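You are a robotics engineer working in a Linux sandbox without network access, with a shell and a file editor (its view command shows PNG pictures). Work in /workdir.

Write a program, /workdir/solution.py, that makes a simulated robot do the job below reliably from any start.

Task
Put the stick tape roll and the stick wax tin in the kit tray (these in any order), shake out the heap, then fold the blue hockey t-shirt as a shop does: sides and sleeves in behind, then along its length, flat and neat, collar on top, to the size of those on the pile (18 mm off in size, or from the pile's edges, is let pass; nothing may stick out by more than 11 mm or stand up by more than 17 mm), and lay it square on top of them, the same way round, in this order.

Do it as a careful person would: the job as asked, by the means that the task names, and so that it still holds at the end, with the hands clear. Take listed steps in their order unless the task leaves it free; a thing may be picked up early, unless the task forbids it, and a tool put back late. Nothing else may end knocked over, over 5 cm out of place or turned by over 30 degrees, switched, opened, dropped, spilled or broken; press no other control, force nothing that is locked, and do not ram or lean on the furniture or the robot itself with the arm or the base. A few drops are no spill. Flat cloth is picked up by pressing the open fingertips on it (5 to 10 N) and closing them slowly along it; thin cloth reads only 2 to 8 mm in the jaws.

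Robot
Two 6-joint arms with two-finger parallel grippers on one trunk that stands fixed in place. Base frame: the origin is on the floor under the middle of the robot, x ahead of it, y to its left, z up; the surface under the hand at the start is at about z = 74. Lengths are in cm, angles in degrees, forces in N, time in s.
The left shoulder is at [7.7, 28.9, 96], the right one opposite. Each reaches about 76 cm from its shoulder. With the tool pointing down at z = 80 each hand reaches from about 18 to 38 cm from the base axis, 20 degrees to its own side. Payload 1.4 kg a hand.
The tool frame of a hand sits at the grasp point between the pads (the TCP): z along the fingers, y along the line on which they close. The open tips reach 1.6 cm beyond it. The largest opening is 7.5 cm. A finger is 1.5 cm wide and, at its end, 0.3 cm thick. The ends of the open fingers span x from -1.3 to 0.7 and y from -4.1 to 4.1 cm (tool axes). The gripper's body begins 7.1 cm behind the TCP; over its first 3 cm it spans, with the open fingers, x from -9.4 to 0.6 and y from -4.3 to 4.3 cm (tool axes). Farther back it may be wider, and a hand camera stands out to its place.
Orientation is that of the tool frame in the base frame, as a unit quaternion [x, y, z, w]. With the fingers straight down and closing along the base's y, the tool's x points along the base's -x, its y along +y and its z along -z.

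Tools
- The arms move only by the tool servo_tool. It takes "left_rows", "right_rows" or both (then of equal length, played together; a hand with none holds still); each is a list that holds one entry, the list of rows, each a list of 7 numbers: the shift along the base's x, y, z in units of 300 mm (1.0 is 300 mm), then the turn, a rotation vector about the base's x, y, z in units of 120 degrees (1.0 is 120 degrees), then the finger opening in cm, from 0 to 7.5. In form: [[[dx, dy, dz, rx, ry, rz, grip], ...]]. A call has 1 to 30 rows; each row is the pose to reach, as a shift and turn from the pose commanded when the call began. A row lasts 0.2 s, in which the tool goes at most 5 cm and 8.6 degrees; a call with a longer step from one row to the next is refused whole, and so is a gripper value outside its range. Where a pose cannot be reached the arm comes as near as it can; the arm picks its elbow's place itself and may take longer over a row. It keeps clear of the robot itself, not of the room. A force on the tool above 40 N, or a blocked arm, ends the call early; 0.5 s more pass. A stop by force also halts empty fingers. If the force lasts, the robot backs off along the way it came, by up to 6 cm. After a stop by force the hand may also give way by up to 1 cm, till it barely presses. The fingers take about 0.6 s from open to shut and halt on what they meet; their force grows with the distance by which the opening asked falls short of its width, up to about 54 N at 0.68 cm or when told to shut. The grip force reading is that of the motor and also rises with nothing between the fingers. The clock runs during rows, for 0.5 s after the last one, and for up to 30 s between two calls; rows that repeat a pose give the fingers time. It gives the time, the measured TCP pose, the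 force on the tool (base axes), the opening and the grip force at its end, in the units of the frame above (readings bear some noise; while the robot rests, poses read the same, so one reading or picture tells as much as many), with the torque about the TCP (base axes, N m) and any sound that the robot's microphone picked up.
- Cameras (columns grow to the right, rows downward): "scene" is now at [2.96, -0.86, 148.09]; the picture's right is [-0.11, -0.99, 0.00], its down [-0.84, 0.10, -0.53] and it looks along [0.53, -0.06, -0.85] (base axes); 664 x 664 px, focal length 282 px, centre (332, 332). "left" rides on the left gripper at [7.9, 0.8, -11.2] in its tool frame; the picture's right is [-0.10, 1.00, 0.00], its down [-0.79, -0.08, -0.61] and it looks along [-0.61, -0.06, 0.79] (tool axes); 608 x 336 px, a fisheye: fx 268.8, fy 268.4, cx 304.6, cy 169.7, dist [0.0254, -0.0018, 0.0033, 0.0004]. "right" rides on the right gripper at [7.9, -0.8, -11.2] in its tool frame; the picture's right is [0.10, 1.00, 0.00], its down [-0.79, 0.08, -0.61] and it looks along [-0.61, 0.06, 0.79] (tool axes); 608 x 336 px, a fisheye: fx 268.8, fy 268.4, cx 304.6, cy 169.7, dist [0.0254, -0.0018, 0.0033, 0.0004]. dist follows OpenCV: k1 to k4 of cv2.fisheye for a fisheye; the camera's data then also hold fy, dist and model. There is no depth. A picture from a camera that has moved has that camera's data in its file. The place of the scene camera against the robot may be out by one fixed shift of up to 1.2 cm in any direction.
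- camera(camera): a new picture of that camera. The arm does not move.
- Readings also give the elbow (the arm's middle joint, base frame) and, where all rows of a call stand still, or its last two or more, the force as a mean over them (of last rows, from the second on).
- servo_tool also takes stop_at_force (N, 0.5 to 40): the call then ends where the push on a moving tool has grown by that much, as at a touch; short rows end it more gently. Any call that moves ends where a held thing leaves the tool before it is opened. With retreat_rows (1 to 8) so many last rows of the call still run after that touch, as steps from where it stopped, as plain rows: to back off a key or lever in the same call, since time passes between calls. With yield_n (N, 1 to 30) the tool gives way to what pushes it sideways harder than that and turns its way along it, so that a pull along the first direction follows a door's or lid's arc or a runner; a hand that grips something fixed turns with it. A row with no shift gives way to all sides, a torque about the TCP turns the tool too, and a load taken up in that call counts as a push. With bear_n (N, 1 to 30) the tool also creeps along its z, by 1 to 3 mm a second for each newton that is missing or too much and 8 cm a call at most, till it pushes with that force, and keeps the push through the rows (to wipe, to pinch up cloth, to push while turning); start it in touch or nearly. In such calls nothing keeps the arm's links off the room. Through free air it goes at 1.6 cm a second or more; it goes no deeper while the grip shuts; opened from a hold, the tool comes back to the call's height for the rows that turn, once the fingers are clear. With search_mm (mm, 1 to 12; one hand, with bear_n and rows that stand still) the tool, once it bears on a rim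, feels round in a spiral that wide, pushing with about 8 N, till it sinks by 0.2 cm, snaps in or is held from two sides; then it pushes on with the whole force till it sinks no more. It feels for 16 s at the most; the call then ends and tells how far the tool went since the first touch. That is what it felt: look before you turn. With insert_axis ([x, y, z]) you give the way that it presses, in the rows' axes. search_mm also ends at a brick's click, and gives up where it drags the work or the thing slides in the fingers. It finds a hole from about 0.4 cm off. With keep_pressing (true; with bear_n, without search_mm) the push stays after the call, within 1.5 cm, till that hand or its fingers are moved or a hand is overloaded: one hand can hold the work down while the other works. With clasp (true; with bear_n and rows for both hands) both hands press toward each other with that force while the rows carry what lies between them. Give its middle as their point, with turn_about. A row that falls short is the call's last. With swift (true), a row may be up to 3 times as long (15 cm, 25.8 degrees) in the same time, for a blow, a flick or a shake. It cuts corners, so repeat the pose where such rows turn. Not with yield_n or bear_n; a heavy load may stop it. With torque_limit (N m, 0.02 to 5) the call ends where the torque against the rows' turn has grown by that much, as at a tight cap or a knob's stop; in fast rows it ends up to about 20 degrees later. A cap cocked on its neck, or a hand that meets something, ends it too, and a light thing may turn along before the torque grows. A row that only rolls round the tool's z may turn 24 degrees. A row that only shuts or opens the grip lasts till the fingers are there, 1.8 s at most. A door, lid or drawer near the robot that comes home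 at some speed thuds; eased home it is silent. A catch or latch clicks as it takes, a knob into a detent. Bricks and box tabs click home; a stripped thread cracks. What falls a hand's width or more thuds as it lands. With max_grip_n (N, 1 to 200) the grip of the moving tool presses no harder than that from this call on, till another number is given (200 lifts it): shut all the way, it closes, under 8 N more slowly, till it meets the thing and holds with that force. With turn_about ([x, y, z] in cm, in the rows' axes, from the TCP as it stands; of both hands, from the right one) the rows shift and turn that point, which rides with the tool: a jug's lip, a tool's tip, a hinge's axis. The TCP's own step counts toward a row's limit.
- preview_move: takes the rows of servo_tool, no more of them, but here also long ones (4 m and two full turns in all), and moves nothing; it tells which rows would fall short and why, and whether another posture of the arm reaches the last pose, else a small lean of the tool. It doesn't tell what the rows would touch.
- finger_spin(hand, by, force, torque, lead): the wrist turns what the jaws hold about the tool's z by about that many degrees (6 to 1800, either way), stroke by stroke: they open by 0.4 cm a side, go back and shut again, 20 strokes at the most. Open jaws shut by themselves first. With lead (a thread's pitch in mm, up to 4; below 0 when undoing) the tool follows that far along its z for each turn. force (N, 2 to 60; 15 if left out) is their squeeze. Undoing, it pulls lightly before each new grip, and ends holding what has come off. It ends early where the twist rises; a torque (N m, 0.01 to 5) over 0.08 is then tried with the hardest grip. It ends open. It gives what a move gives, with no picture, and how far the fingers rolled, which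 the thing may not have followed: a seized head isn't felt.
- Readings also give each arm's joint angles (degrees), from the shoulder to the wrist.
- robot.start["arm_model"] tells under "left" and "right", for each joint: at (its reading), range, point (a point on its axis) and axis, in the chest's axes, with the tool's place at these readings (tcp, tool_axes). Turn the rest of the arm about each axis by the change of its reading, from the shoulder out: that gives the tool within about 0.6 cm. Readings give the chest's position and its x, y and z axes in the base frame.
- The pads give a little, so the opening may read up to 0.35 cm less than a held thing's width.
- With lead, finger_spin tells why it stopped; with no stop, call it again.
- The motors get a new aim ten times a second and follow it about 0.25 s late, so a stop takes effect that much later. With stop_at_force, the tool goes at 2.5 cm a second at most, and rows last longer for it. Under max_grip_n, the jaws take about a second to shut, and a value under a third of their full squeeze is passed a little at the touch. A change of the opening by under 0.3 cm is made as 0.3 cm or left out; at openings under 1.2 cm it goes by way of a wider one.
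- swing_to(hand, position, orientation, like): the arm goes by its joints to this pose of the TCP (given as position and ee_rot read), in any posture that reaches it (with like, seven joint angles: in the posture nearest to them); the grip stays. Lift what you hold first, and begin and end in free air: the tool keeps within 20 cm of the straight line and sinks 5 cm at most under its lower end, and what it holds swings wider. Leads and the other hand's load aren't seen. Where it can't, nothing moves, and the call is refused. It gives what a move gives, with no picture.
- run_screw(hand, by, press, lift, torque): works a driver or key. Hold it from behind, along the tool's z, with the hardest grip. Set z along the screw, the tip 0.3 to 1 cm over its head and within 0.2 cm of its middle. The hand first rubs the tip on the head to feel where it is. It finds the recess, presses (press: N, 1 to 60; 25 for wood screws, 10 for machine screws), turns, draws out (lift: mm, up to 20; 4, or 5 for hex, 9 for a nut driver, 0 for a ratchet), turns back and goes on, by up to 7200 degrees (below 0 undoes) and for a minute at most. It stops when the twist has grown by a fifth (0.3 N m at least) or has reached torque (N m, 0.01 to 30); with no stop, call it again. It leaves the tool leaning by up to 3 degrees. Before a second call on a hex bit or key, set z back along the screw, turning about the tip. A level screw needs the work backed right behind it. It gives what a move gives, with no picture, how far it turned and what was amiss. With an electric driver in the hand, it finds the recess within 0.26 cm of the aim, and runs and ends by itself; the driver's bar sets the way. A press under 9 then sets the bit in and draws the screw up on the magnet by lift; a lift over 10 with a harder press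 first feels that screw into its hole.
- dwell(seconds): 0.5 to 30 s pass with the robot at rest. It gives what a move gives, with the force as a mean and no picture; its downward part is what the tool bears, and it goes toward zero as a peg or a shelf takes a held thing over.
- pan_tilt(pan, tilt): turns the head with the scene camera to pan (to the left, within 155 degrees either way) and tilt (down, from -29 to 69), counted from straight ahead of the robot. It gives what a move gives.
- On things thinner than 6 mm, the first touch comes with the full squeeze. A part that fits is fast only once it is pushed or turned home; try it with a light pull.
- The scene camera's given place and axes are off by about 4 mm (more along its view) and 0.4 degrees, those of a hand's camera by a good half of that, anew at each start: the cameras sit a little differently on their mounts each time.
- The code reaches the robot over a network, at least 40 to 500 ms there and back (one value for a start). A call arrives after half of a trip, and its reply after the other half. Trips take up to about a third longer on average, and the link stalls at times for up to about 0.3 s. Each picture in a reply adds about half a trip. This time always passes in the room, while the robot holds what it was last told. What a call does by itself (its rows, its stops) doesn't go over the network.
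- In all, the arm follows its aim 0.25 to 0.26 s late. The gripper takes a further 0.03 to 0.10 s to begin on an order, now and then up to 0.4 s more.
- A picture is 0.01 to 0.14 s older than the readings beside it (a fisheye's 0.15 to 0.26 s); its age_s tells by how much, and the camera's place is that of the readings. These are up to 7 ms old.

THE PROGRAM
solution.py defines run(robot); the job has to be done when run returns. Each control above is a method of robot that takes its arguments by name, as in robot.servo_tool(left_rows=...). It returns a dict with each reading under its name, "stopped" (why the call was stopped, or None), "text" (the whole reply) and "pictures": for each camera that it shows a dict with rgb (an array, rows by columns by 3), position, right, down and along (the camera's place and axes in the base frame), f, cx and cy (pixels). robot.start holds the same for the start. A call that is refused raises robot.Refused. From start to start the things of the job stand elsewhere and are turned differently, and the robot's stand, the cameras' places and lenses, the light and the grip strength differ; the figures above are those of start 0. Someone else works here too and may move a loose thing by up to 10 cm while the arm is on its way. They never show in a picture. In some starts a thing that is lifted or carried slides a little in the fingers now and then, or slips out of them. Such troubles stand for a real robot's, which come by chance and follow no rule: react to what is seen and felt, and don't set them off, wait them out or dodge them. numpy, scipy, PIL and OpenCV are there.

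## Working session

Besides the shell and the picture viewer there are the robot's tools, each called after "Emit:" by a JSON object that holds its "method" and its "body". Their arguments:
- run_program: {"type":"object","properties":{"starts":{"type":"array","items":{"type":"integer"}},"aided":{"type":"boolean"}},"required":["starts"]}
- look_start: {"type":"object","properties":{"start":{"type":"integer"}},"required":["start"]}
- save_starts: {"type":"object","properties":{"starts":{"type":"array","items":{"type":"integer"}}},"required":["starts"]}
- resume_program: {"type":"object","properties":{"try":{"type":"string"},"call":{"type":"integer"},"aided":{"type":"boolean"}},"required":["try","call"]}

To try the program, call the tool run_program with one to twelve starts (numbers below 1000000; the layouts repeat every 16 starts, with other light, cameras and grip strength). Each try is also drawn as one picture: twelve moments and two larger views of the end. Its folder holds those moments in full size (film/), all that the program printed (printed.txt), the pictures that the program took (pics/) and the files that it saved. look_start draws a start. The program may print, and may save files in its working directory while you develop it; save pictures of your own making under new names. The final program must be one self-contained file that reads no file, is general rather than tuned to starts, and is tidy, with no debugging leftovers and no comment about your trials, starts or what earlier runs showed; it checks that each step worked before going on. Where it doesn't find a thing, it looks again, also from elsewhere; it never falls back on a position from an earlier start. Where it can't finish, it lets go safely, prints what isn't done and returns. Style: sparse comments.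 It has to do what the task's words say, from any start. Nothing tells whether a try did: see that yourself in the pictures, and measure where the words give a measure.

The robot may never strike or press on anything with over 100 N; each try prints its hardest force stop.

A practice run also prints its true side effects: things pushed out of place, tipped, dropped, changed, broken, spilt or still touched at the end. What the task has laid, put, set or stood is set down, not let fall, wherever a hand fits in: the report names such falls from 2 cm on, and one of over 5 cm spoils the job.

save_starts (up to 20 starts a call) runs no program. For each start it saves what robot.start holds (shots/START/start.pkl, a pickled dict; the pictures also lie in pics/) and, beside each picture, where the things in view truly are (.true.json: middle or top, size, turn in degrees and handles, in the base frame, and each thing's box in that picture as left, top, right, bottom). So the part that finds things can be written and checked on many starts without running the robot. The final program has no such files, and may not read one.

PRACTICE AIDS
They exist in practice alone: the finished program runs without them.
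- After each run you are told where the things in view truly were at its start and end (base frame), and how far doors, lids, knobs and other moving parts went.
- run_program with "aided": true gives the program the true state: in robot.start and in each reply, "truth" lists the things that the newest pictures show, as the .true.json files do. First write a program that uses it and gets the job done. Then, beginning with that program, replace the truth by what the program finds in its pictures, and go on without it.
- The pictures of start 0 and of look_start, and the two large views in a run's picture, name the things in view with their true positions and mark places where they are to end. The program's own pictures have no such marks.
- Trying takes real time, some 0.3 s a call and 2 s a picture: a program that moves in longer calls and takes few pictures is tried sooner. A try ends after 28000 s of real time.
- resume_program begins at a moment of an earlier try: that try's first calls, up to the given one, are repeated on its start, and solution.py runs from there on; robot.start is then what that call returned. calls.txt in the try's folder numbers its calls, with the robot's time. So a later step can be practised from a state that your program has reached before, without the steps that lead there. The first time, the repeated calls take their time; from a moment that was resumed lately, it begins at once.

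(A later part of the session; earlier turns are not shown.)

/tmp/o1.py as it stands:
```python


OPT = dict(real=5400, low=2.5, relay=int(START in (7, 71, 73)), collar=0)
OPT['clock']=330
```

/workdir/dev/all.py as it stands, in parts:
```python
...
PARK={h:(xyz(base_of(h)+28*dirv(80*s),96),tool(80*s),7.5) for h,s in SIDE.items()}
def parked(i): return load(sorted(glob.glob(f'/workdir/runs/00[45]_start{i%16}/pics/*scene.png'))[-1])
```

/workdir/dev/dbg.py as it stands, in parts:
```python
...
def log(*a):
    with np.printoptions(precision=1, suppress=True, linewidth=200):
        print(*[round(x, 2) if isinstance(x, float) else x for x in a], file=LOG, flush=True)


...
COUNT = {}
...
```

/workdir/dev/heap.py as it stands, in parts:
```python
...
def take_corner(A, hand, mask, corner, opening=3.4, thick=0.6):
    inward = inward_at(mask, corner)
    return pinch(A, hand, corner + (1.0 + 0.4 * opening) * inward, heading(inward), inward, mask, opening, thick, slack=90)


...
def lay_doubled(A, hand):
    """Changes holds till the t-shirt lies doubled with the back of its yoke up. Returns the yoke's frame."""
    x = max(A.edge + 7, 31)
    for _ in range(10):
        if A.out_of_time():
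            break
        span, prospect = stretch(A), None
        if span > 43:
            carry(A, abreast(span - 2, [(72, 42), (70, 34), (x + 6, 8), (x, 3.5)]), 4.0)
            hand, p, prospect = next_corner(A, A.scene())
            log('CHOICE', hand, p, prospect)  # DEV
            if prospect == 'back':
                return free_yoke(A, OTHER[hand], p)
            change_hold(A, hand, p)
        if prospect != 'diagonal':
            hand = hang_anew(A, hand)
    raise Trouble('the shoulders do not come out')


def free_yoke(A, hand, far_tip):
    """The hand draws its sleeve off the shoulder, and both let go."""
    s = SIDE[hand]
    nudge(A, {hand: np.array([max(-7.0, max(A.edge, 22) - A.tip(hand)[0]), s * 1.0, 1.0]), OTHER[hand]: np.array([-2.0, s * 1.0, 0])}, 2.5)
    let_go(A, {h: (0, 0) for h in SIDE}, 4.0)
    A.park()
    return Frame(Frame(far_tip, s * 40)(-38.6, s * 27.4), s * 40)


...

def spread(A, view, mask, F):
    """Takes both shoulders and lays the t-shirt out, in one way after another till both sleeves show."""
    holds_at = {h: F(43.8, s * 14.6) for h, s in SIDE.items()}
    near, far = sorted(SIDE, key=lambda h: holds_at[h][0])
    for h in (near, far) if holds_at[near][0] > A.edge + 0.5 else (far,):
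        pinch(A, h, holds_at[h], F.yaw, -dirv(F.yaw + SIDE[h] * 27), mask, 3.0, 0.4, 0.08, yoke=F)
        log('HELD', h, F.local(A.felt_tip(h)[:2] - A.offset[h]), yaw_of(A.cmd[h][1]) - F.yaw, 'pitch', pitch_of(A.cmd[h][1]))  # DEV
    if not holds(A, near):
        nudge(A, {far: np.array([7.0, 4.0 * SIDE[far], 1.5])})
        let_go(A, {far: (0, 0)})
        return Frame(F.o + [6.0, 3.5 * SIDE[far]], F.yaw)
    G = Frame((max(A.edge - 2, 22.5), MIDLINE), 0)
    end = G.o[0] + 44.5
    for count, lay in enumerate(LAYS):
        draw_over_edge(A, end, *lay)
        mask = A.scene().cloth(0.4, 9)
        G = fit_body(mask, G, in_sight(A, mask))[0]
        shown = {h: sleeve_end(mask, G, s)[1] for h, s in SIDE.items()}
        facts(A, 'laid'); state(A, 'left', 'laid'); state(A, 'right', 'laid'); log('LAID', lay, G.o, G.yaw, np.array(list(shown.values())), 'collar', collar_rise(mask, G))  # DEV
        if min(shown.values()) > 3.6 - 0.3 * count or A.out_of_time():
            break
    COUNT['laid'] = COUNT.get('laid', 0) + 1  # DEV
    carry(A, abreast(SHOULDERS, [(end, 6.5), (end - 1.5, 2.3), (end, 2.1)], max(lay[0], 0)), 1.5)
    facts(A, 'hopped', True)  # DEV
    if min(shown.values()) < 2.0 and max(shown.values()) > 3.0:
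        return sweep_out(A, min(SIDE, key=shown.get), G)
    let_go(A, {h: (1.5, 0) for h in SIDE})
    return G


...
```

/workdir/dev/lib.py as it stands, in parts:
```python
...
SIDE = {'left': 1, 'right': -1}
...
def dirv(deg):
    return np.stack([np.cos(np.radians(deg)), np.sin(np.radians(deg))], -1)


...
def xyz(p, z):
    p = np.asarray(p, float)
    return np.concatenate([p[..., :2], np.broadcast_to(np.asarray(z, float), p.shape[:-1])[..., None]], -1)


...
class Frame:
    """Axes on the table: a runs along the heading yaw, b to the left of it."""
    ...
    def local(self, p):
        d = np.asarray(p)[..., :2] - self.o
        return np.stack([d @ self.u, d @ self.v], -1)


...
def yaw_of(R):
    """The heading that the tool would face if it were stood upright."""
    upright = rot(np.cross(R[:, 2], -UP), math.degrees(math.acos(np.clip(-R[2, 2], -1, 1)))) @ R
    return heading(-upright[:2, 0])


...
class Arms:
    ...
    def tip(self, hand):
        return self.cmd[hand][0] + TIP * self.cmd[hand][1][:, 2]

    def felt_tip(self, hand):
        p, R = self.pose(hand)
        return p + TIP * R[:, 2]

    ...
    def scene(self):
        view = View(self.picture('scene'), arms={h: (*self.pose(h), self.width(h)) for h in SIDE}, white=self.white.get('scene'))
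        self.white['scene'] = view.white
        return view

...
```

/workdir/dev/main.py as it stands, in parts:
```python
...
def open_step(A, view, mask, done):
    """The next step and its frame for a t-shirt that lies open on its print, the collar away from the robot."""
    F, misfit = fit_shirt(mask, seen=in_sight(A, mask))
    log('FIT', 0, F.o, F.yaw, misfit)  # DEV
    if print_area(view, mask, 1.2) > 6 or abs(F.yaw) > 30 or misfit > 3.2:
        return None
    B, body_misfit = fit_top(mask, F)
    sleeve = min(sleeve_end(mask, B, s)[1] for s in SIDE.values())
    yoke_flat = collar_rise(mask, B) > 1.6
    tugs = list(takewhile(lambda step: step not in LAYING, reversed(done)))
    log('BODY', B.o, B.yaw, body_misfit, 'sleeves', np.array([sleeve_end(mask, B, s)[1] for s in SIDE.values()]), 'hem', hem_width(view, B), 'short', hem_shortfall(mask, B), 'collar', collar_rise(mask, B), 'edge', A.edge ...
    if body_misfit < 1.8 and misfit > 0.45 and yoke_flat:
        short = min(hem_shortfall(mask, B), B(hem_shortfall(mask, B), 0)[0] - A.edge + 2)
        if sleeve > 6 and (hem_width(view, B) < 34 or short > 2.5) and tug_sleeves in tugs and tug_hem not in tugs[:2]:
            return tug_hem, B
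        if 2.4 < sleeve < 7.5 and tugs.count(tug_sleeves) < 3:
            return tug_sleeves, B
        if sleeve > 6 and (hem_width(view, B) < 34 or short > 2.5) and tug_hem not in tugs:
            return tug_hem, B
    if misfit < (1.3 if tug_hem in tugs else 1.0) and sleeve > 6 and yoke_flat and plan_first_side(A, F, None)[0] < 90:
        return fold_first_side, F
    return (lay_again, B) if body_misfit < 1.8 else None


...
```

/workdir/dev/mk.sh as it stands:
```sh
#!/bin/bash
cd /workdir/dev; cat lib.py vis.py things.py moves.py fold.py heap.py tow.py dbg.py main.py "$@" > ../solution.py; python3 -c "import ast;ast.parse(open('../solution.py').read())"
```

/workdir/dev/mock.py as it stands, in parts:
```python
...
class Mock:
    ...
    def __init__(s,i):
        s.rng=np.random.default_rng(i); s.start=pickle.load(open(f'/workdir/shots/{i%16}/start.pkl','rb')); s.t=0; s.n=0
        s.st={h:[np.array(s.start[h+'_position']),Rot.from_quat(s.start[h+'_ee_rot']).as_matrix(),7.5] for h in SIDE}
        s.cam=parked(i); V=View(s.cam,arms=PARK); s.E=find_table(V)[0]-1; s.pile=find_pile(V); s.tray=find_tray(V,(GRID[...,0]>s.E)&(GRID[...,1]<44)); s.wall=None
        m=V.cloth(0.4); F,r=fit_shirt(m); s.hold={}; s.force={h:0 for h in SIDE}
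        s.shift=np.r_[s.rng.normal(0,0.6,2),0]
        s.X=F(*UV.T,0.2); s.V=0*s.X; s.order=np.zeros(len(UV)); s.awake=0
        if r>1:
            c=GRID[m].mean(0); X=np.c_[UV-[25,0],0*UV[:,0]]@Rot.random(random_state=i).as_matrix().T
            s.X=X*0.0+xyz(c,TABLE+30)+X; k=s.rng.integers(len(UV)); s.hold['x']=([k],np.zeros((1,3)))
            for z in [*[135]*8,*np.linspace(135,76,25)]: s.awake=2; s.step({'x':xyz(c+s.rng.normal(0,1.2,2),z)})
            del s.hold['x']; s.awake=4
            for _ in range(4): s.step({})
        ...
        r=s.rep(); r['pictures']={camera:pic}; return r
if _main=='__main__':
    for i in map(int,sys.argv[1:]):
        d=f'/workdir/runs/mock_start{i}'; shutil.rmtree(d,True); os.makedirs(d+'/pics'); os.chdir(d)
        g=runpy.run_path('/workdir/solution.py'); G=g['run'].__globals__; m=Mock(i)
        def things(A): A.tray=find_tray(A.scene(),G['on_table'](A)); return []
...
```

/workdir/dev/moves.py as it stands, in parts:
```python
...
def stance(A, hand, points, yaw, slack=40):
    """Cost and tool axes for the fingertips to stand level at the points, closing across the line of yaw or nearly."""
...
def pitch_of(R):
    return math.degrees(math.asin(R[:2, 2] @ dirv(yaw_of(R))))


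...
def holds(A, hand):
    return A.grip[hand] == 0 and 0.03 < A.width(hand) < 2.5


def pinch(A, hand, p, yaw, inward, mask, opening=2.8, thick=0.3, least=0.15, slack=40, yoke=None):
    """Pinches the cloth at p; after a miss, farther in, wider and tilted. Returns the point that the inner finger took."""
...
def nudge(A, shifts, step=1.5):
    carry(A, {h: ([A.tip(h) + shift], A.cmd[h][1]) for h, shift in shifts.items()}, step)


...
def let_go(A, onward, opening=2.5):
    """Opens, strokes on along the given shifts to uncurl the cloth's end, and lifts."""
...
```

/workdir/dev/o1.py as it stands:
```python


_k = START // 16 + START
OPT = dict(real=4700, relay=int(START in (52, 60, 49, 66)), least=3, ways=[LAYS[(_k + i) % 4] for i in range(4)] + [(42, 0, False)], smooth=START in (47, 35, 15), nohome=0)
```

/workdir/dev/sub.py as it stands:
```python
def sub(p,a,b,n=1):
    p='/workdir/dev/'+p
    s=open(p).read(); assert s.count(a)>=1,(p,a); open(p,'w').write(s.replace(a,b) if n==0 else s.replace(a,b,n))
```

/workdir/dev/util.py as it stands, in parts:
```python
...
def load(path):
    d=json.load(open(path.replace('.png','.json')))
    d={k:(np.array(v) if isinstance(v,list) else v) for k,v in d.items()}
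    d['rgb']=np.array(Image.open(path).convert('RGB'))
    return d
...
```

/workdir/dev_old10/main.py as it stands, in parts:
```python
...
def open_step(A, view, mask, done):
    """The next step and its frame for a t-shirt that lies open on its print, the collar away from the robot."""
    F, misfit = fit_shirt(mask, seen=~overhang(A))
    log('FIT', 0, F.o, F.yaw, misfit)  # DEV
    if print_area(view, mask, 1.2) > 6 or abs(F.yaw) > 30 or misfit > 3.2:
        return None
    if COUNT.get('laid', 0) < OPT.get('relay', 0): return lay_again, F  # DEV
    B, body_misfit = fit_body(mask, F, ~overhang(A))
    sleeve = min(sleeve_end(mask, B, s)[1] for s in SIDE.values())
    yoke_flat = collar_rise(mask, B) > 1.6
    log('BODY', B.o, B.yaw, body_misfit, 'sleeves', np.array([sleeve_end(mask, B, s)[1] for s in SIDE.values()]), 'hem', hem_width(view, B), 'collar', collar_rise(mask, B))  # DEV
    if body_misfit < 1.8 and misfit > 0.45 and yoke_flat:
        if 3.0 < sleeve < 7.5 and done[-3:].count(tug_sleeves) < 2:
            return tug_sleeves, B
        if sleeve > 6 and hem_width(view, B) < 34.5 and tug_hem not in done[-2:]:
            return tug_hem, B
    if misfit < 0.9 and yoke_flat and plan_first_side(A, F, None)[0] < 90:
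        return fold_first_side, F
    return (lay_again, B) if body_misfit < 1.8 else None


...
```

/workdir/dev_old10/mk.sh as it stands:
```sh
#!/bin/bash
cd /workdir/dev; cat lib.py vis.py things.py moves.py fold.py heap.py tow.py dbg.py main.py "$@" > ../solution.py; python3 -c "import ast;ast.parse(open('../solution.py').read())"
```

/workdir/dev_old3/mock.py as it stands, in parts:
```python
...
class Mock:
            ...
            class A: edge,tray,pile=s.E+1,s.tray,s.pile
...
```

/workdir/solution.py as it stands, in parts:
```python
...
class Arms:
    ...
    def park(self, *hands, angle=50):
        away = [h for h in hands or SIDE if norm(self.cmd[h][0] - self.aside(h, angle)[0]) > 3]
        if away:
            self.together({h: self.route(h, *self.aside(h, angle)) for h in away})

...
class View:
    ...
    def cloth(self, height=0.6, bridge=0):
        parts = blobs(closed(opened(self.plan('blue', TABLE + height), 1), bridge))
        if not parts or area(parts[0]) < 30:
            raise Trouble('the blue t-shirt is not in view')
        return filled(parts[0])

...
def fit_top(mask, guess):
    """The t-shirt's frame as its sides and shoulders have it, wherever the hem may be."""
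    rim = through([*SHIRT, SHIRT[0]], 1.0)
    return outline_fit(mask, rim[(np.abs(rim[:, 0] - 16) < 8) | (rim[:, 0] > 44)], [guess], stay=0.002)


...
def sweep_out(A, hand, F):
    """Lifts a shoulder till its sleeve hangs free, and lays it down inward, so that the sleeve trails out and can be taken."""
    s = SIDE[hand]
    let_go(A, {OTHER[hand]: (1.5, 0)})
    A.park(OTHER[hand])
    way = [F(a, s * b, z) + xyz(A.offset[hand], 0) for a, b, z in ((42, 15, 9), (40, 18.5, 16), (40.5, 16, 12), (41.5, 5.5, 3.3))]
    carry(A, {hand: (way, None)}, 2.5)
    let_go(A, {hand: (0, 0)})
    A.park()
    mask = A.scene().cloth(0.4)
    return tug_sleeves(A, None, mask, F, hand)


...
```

```bash
cd /workdir; echo -e "\n\nOPT = dict(clock=240)" > dev/o1.py; dev/mk.sh o1.py; (timeout 70 python3 -u dev/mock.py 7 > /tmp/m7.txt 2>&1 & timeout 70 python3 -u dev/mock.py 5 > /tmp/m5.txt 2>&1; wait); grep -A3 -E 'MARK|OBLONG|pull|slid' runs/mock_start7/log.txt | cut -c1-170 | sed -n 1,70p; grep -E 'MARK|YOKE|TROUBLE|PTS look|edge' runs/mock_start5/log.txt | cut -c1-170; grep -h -E 'YOKE|^edge' runs/02[89]_*/log.txt | cut -c1-60
```

```text
MARK fold_first_side 7
place [21.1 -1.8] 6.0 ('right', 'left') 24.8 without the tray 24.72
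  parts [0.1 0. ] 0.25 [ 0.1 -0.2] -2.5
  outline right at [29.   4.3] was [0. 0.] now [0. 0.] misfit 0.04 pitch 0.0 yaw 23.0
--
OBLONG [27.5 -6.8] 4.86 42.2 print 0.06 uneven False 
 [[-13.4 -13.5 -13.4 -13.  -12.9 -17.  -18.9 -20.2 -11.8]
 [ 12.5  12.9  14.5  15.1  15.3  15.6  15.8  15.9  16.3]] [[25.9 26.4 27.9 28.1 28.2 32.6 34.7 36.2 28.1]]
FIT 1 [21.5 -3.4] 8.0 0.24 [8.20000000000001, 10.100000000000012]
MARK fold_second_side 32
   first [ 7.6  8.3  8.2  8.2  8.3  8.8  9.7 10.1  9.9 10.1 10.  10.2 10.  10.3 10.1 10.1] [9.8 8.2]
  parts [0. 0.] 0.0 [0.1 0.1] 2.5
  outline left at [ 25.6 -19.1] was [-0.2  0.1] now [-0.   0.2] misfit 0.11 pitch 0.0 yaw 33.0
--
OBLONG [27.3 -3.6] 10.07 42.99 print 0.06 uneven False 
 [[ -9.2  -9.5  -9.7  -9.7  -9.9 -10.  -10.1 -10.1 -10.1]
 [  8.9   8.9   9.9  10.3  10.3  10.2  10.    9.9   9.8]] [[18.1 18.4 19.6 19.9 20.2 20.3 20.1 20.  19.9]]
MARK fold_strip 55
pull 12 (6, np.float64(0.5134837675207782))
slid     t=74.0 real=16 right tip [26.2 -3.6 74.3] cmd [26.2 -3.6 74.3] F [0, 0, 4] w 7.0 gf 0 
    wanted [27.5 -3.4]
  PTS look t=78 hR(19.9,-7.2,58.8) hL(17.5,-1.9,59.6) sL(46.3,-2.3,74.2) sR(44.6,1.7,74.2) nk(56.0,1.3,74.2) top 75.5
OBLONG [16.6 -5. ] 9.31 40.28 print 10.75 uneven False 
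 [[ -9.   -9.9 -10.  -10.  -10.1 -10.   -9.9 -10.   -9.9]
 [  8.7  10.1  10.2  10.1  10.   10.1  10.    9.8   9.9]] [[17.7 20.  20.2 20.1 20.1 20.1 19.8 19.8 19.8]]
FIT 1 [12.2 -1.8] 22.32 2.78 [2.9000000000000057, -1.649999999999998]
--
MARK shake_out 62
tray at (array([58.1, 26.5]), np.float64(-30.5)) []
TRAY [58.1 26.5] -30.5 to [62.  35.5] 0.0 grip [50.2 23.9] -30.5 pitch 9 cost 16.75
  seen [-0.1  0. ] miss [ 0.   0.1 -2.5]
--
slid     t=87.6 real=17 left tip [56.5 29.3 75.7] cmd [56.5 29.3 75.7] F [0, 0, 0] w 0.35 gf 50 
tray at (array([61.9, 35.4]), np.float64(0.5)) []
  PTS look t=92 hR(19.9,-7.2,58.8) hL(17.5,-1.9,59.6) sL(46.3,-2.3,74.2) sR(44.6,1.7,74.2) nk(56.0,1.3,74.2) top 75.5
FIT 0 [37.5 23. ] -88.25 8.29
MARK shake_out 78
  outline left at [54.1  6.4] was [0. 0.] now [-1.2 -0.4] misfit 0.11 pitch 18.0 yaw 16.73
shut     t=101.0 real=17 left tip [52.7  6.  74.3] cmd [52.7  6.  74.3] F [0, 0, 6] w 0.35 gf 50 
closed   t=101.0 real=17 left tip [52.7  6.  74.3] cmd [52.7  6.  74.3] F [0, 0, 6] w 0.35 gf 50 
--
MARK spread 134
  seam None
  outline left at [33.4 23.4] was [0.  0.1] now [0.  0.1] misfit 0.11 pitch 0.0 yaw 49.5
  seam None
--
MARK shake_out 197
DONE False
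tray at (array([61.9, 35.4]), np.float64(0.5)) []
TRAY [61.9 35.4] 0.5 to [58.1 26.5] -30.5 grip [56.4 29.1] 0.5 pitch 9 cost 16.94
--
slid     t=301.2 real=54 left tip [50.3 24.1 75.7] cmd [50.3 24.1 75.7] F [0, 0, 0] w 0.35 gf 50 
tray at (array([58.2, 26.5]), np.float64(-31.0)) []
things [58.2 26.5] {} {}
edge 29.5 60.0 {'clock': 240}
  PTS look t=5 hR(51.8,-29.0,74.2) hL(47.4,-21.3,74.2) sL(46.5,-27.6,74.2) sR(48.4,-24.6,74.2) nk(49.2,-26.0,74.6) top 77.5
MARK shake_out 7
  PTS look t=23 hR(51.8,-29.0,74.2) hL(47.4,-21.3,74.2) sL(46.5,-27.6,74.2) sR(48.4,-24.6,74.2) nk(49.2,-26.0,74.6) top 77.5
MARK shake_out 23
TROUBLE no corner has come out 
  PTS look t=49 hR(42.9,-26.1,74.2) hL(43.2,-36.0,74.2) sL(39.7,-36.2,74.2) sR(44.4,-20.5,74.2) nk(38.0,-24.3,76.0) top 78.1
MARK shake_out 37
TROUBLE no corner has come out 
  PTS look t=76 hR(41.4,-35.0,74.2) hL(44.2,-30.9,74.2) sL(38.0,-34.1,74.2) sR(38.1,-29.2,74.9) nk(38.5,-29.1,74.2) top 78.0
MARK shake_out 52
  PTS look t=201 hR(50.8,6.4,74.2) hL(32.8,21.0,74.2) sL(69.7,4.3,74.2) sR(27.9,-26.1,73.1) nk(54.9,-20.0,74.2) top 77.6
YOKE [25.7 18.8] -52.0 0.2 0.06
MARK spread 121
TROUBLE the cloth is out of reach 
  PTS look t=213 hR(50.8,6.4,74.2) hL(33.1,21.5,74.2) sL(69.7,4.3,74.2) sR(27.9,-26.1,73.1) nk(54.9,-20.0,74.2) top 77.8
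YOKE [25.8 18.9] -52.25 0.2 0.06
MARK spread 132
TROUBLE the cloth is out of reach 
  PTS look t=225 hR(50.8,6.4,74.2) hL(33.1,21.5,74.2) sL(69.7,4.3,74.2) sR(27.9,-26.1,73.1) nk(54.9,-20.0,74.2) top 77.8
YOKE [25.8 18.9] -52.25 0.2 0.06
MARK spread 143
TROUBLE the cloth is out of reach 
  PTS look t=237 hR(50.8,6.4,74.2) hL(33.1,21.5,74.2) sL(69.7,4.3,74.2) sR(27.9,-26.1,73.1) nk(54.9,-20.0,74.2) top 77.8
MARK shake_out 154
  PTS look t=338 hR(55.1,0.7,74.2) hL(34.0,25.8,74.2) sL(65.9,5.8,74.2) sR(32.5,-30.2,75.5) nk(53.8,-19.6,74.2) top 76.4
YOKE [20.5 15.3] -45.5 0.19 0.0
MARK spread 210
edge 28.5 54.75 {'real': 5400, 'low': 2.5, 'relay': 0, 'coll
YOKE [ 9.8 15.5] -44.5 0.34 0.0
edge 18.75 59.0 {'real': 5400, 'low': 2.5, 'relay': 0, 'coll
YOKE [  8.9 -22.3] 51.25 0.27 0.0
YOKE [  8.9 -22.3] 51.25 0.27 0.0
YOKE [  8.9 -22.3] 51.0 0.27 0.0
edge 23.5 60.0 {'real': 5400, 'low': 2.5, 'relay': 0, 'colla
edge 28.25 45.75 {'real': 5400, 'low': 2.5, 'relay': 0, 'col
edge 29.0 49.25 {'real': 5400, 'low': 2.5, 'relay': 0, 'coll
YOKE [ 10.1 -16.9] 41.0 0.2 0.0
edge 28.25 55.25 {'real': 5400, 'low': 2.5, 'relay': 0, 'col
YOKE [11.7 18.4] -50.25 0.32 0.0
edge 23.25 49.0 {'real': 5400, 'low': 2.5, 'relay': 0, 'coll
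YOKE [11.2 16. ] -48.5 0.38 0.0
YOKE [  6.8 -15.8] 36.75 0.21 0.0
edge 24.25 59.0 {'real': 5400, 'low': 2.5, 'relay': 0, 'coll
edge 28.25 55.25 {'real': 5400, 'low': 2.5, 'relay': 0, 'col
YOKE [ 8.4 18.7] -48.75 0.38 0.0
YOKE [ 8.8 19.4] -50.5 0.36 0.0
YOKE [ 8.8 19.4] -50.5 0.36 0.0
edge 28.5 46.25 {'real': 5400, 'low': 2.5, 'relay': 0, 'coll
YOKE [ 8.6 11.5] -42.0 0.36 0.0
YOKE [14. 12.] -47.0 0.24 0.0
edge 24.25 60.0 {'real': 5400, 'low': 2.5, 'relay': 1, 'coll
YOKE [13.7 14.9] -47.0 0.29 0.0
edge 23.0 58.75 {'real': 5400, 'low': 2.5, 'relay': 1, 'coll
YOKE [ 11.8 -20. ] 46.0 0.24 0.0
YOKE [ 11.3 -18.8] 46.0 0.3 0.0
YOKE [ 12.5 -19.8] 47.5 0.51 0.0
edge 22.75 60.0 {'real': 4700, 'relay': 0, 'least': 3, 'ways
edge 23.0 54.75 {'real': 4700, 'relay': 0, 'least': 3, 'ways
edge 18.75 44.75 {'real': 4700, 'relay': 0, 'least': 3, 'way
edge 27.75 54.75 {'real': 4700, 'relay': 0, 'least': 3, 'way
YOKE [8.4 9.9] -41.5 0.27 0.0
YOKE [14.1 11.9] -46.5 0.26 0.0
edge 23.25 50.0 {'real': 4700, 'relay': 1, 'least': 3, 'ways
YOKE [  9.3 -20. ] 49.5 0.2 0.0
edge 24.5 59.75 {'real': 4700, 'relay': 1, 'least': 3, 'ways
YOKE [11.8  9.6] -42.0 0.25 0.0
YOKE [13.1 12.8] -43.5 0.25 0.0
edge 27.25 44.75 {'real': 4700, 'relay': 0, 'least': 3, 'way
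YOKE [  6.2 -14.1] 37.0 0.22 0.0
YOKE [ 46.2 -39.5] 86.75 1.72 0.69
edge 28.5 50.75 {'real': 4700, 'relay': 0, 'least': 3, 'ways
YOKE [10.4 15.6] -44.75 0.17 0.0
edge 23.0 60.0 {'real': 4700, 'relay': 0, 'least': 3, 'ways'
edge 23.0 60.0 {'real': 4700, 'relay': 1, 'least': 3, 'ways'
YOKE [ 13.8 -19.4] 46.75 0.23 0.0
edge 28.25 46.75 {'real': 4700, 'relay': 0, 'least': 3, 'way
YOKE [13.8 17.3] -47.75 0.24 0.0
YOKE [16.3 17.1] -50.5 0.26 0.0
YOKE [44.5 27.2] -81.0 1.25 0.44
YOKE [15. 18.] -46.75 0.25 0.0
edge 20.75 59.0 {'real': 4700, 'relay': 1, 'least': 3, 'ways
YOKE [14.  14.7] -48.0 0.29 0.0
YOKE [13.7 13.6] -46.75 0.23 0.0
```

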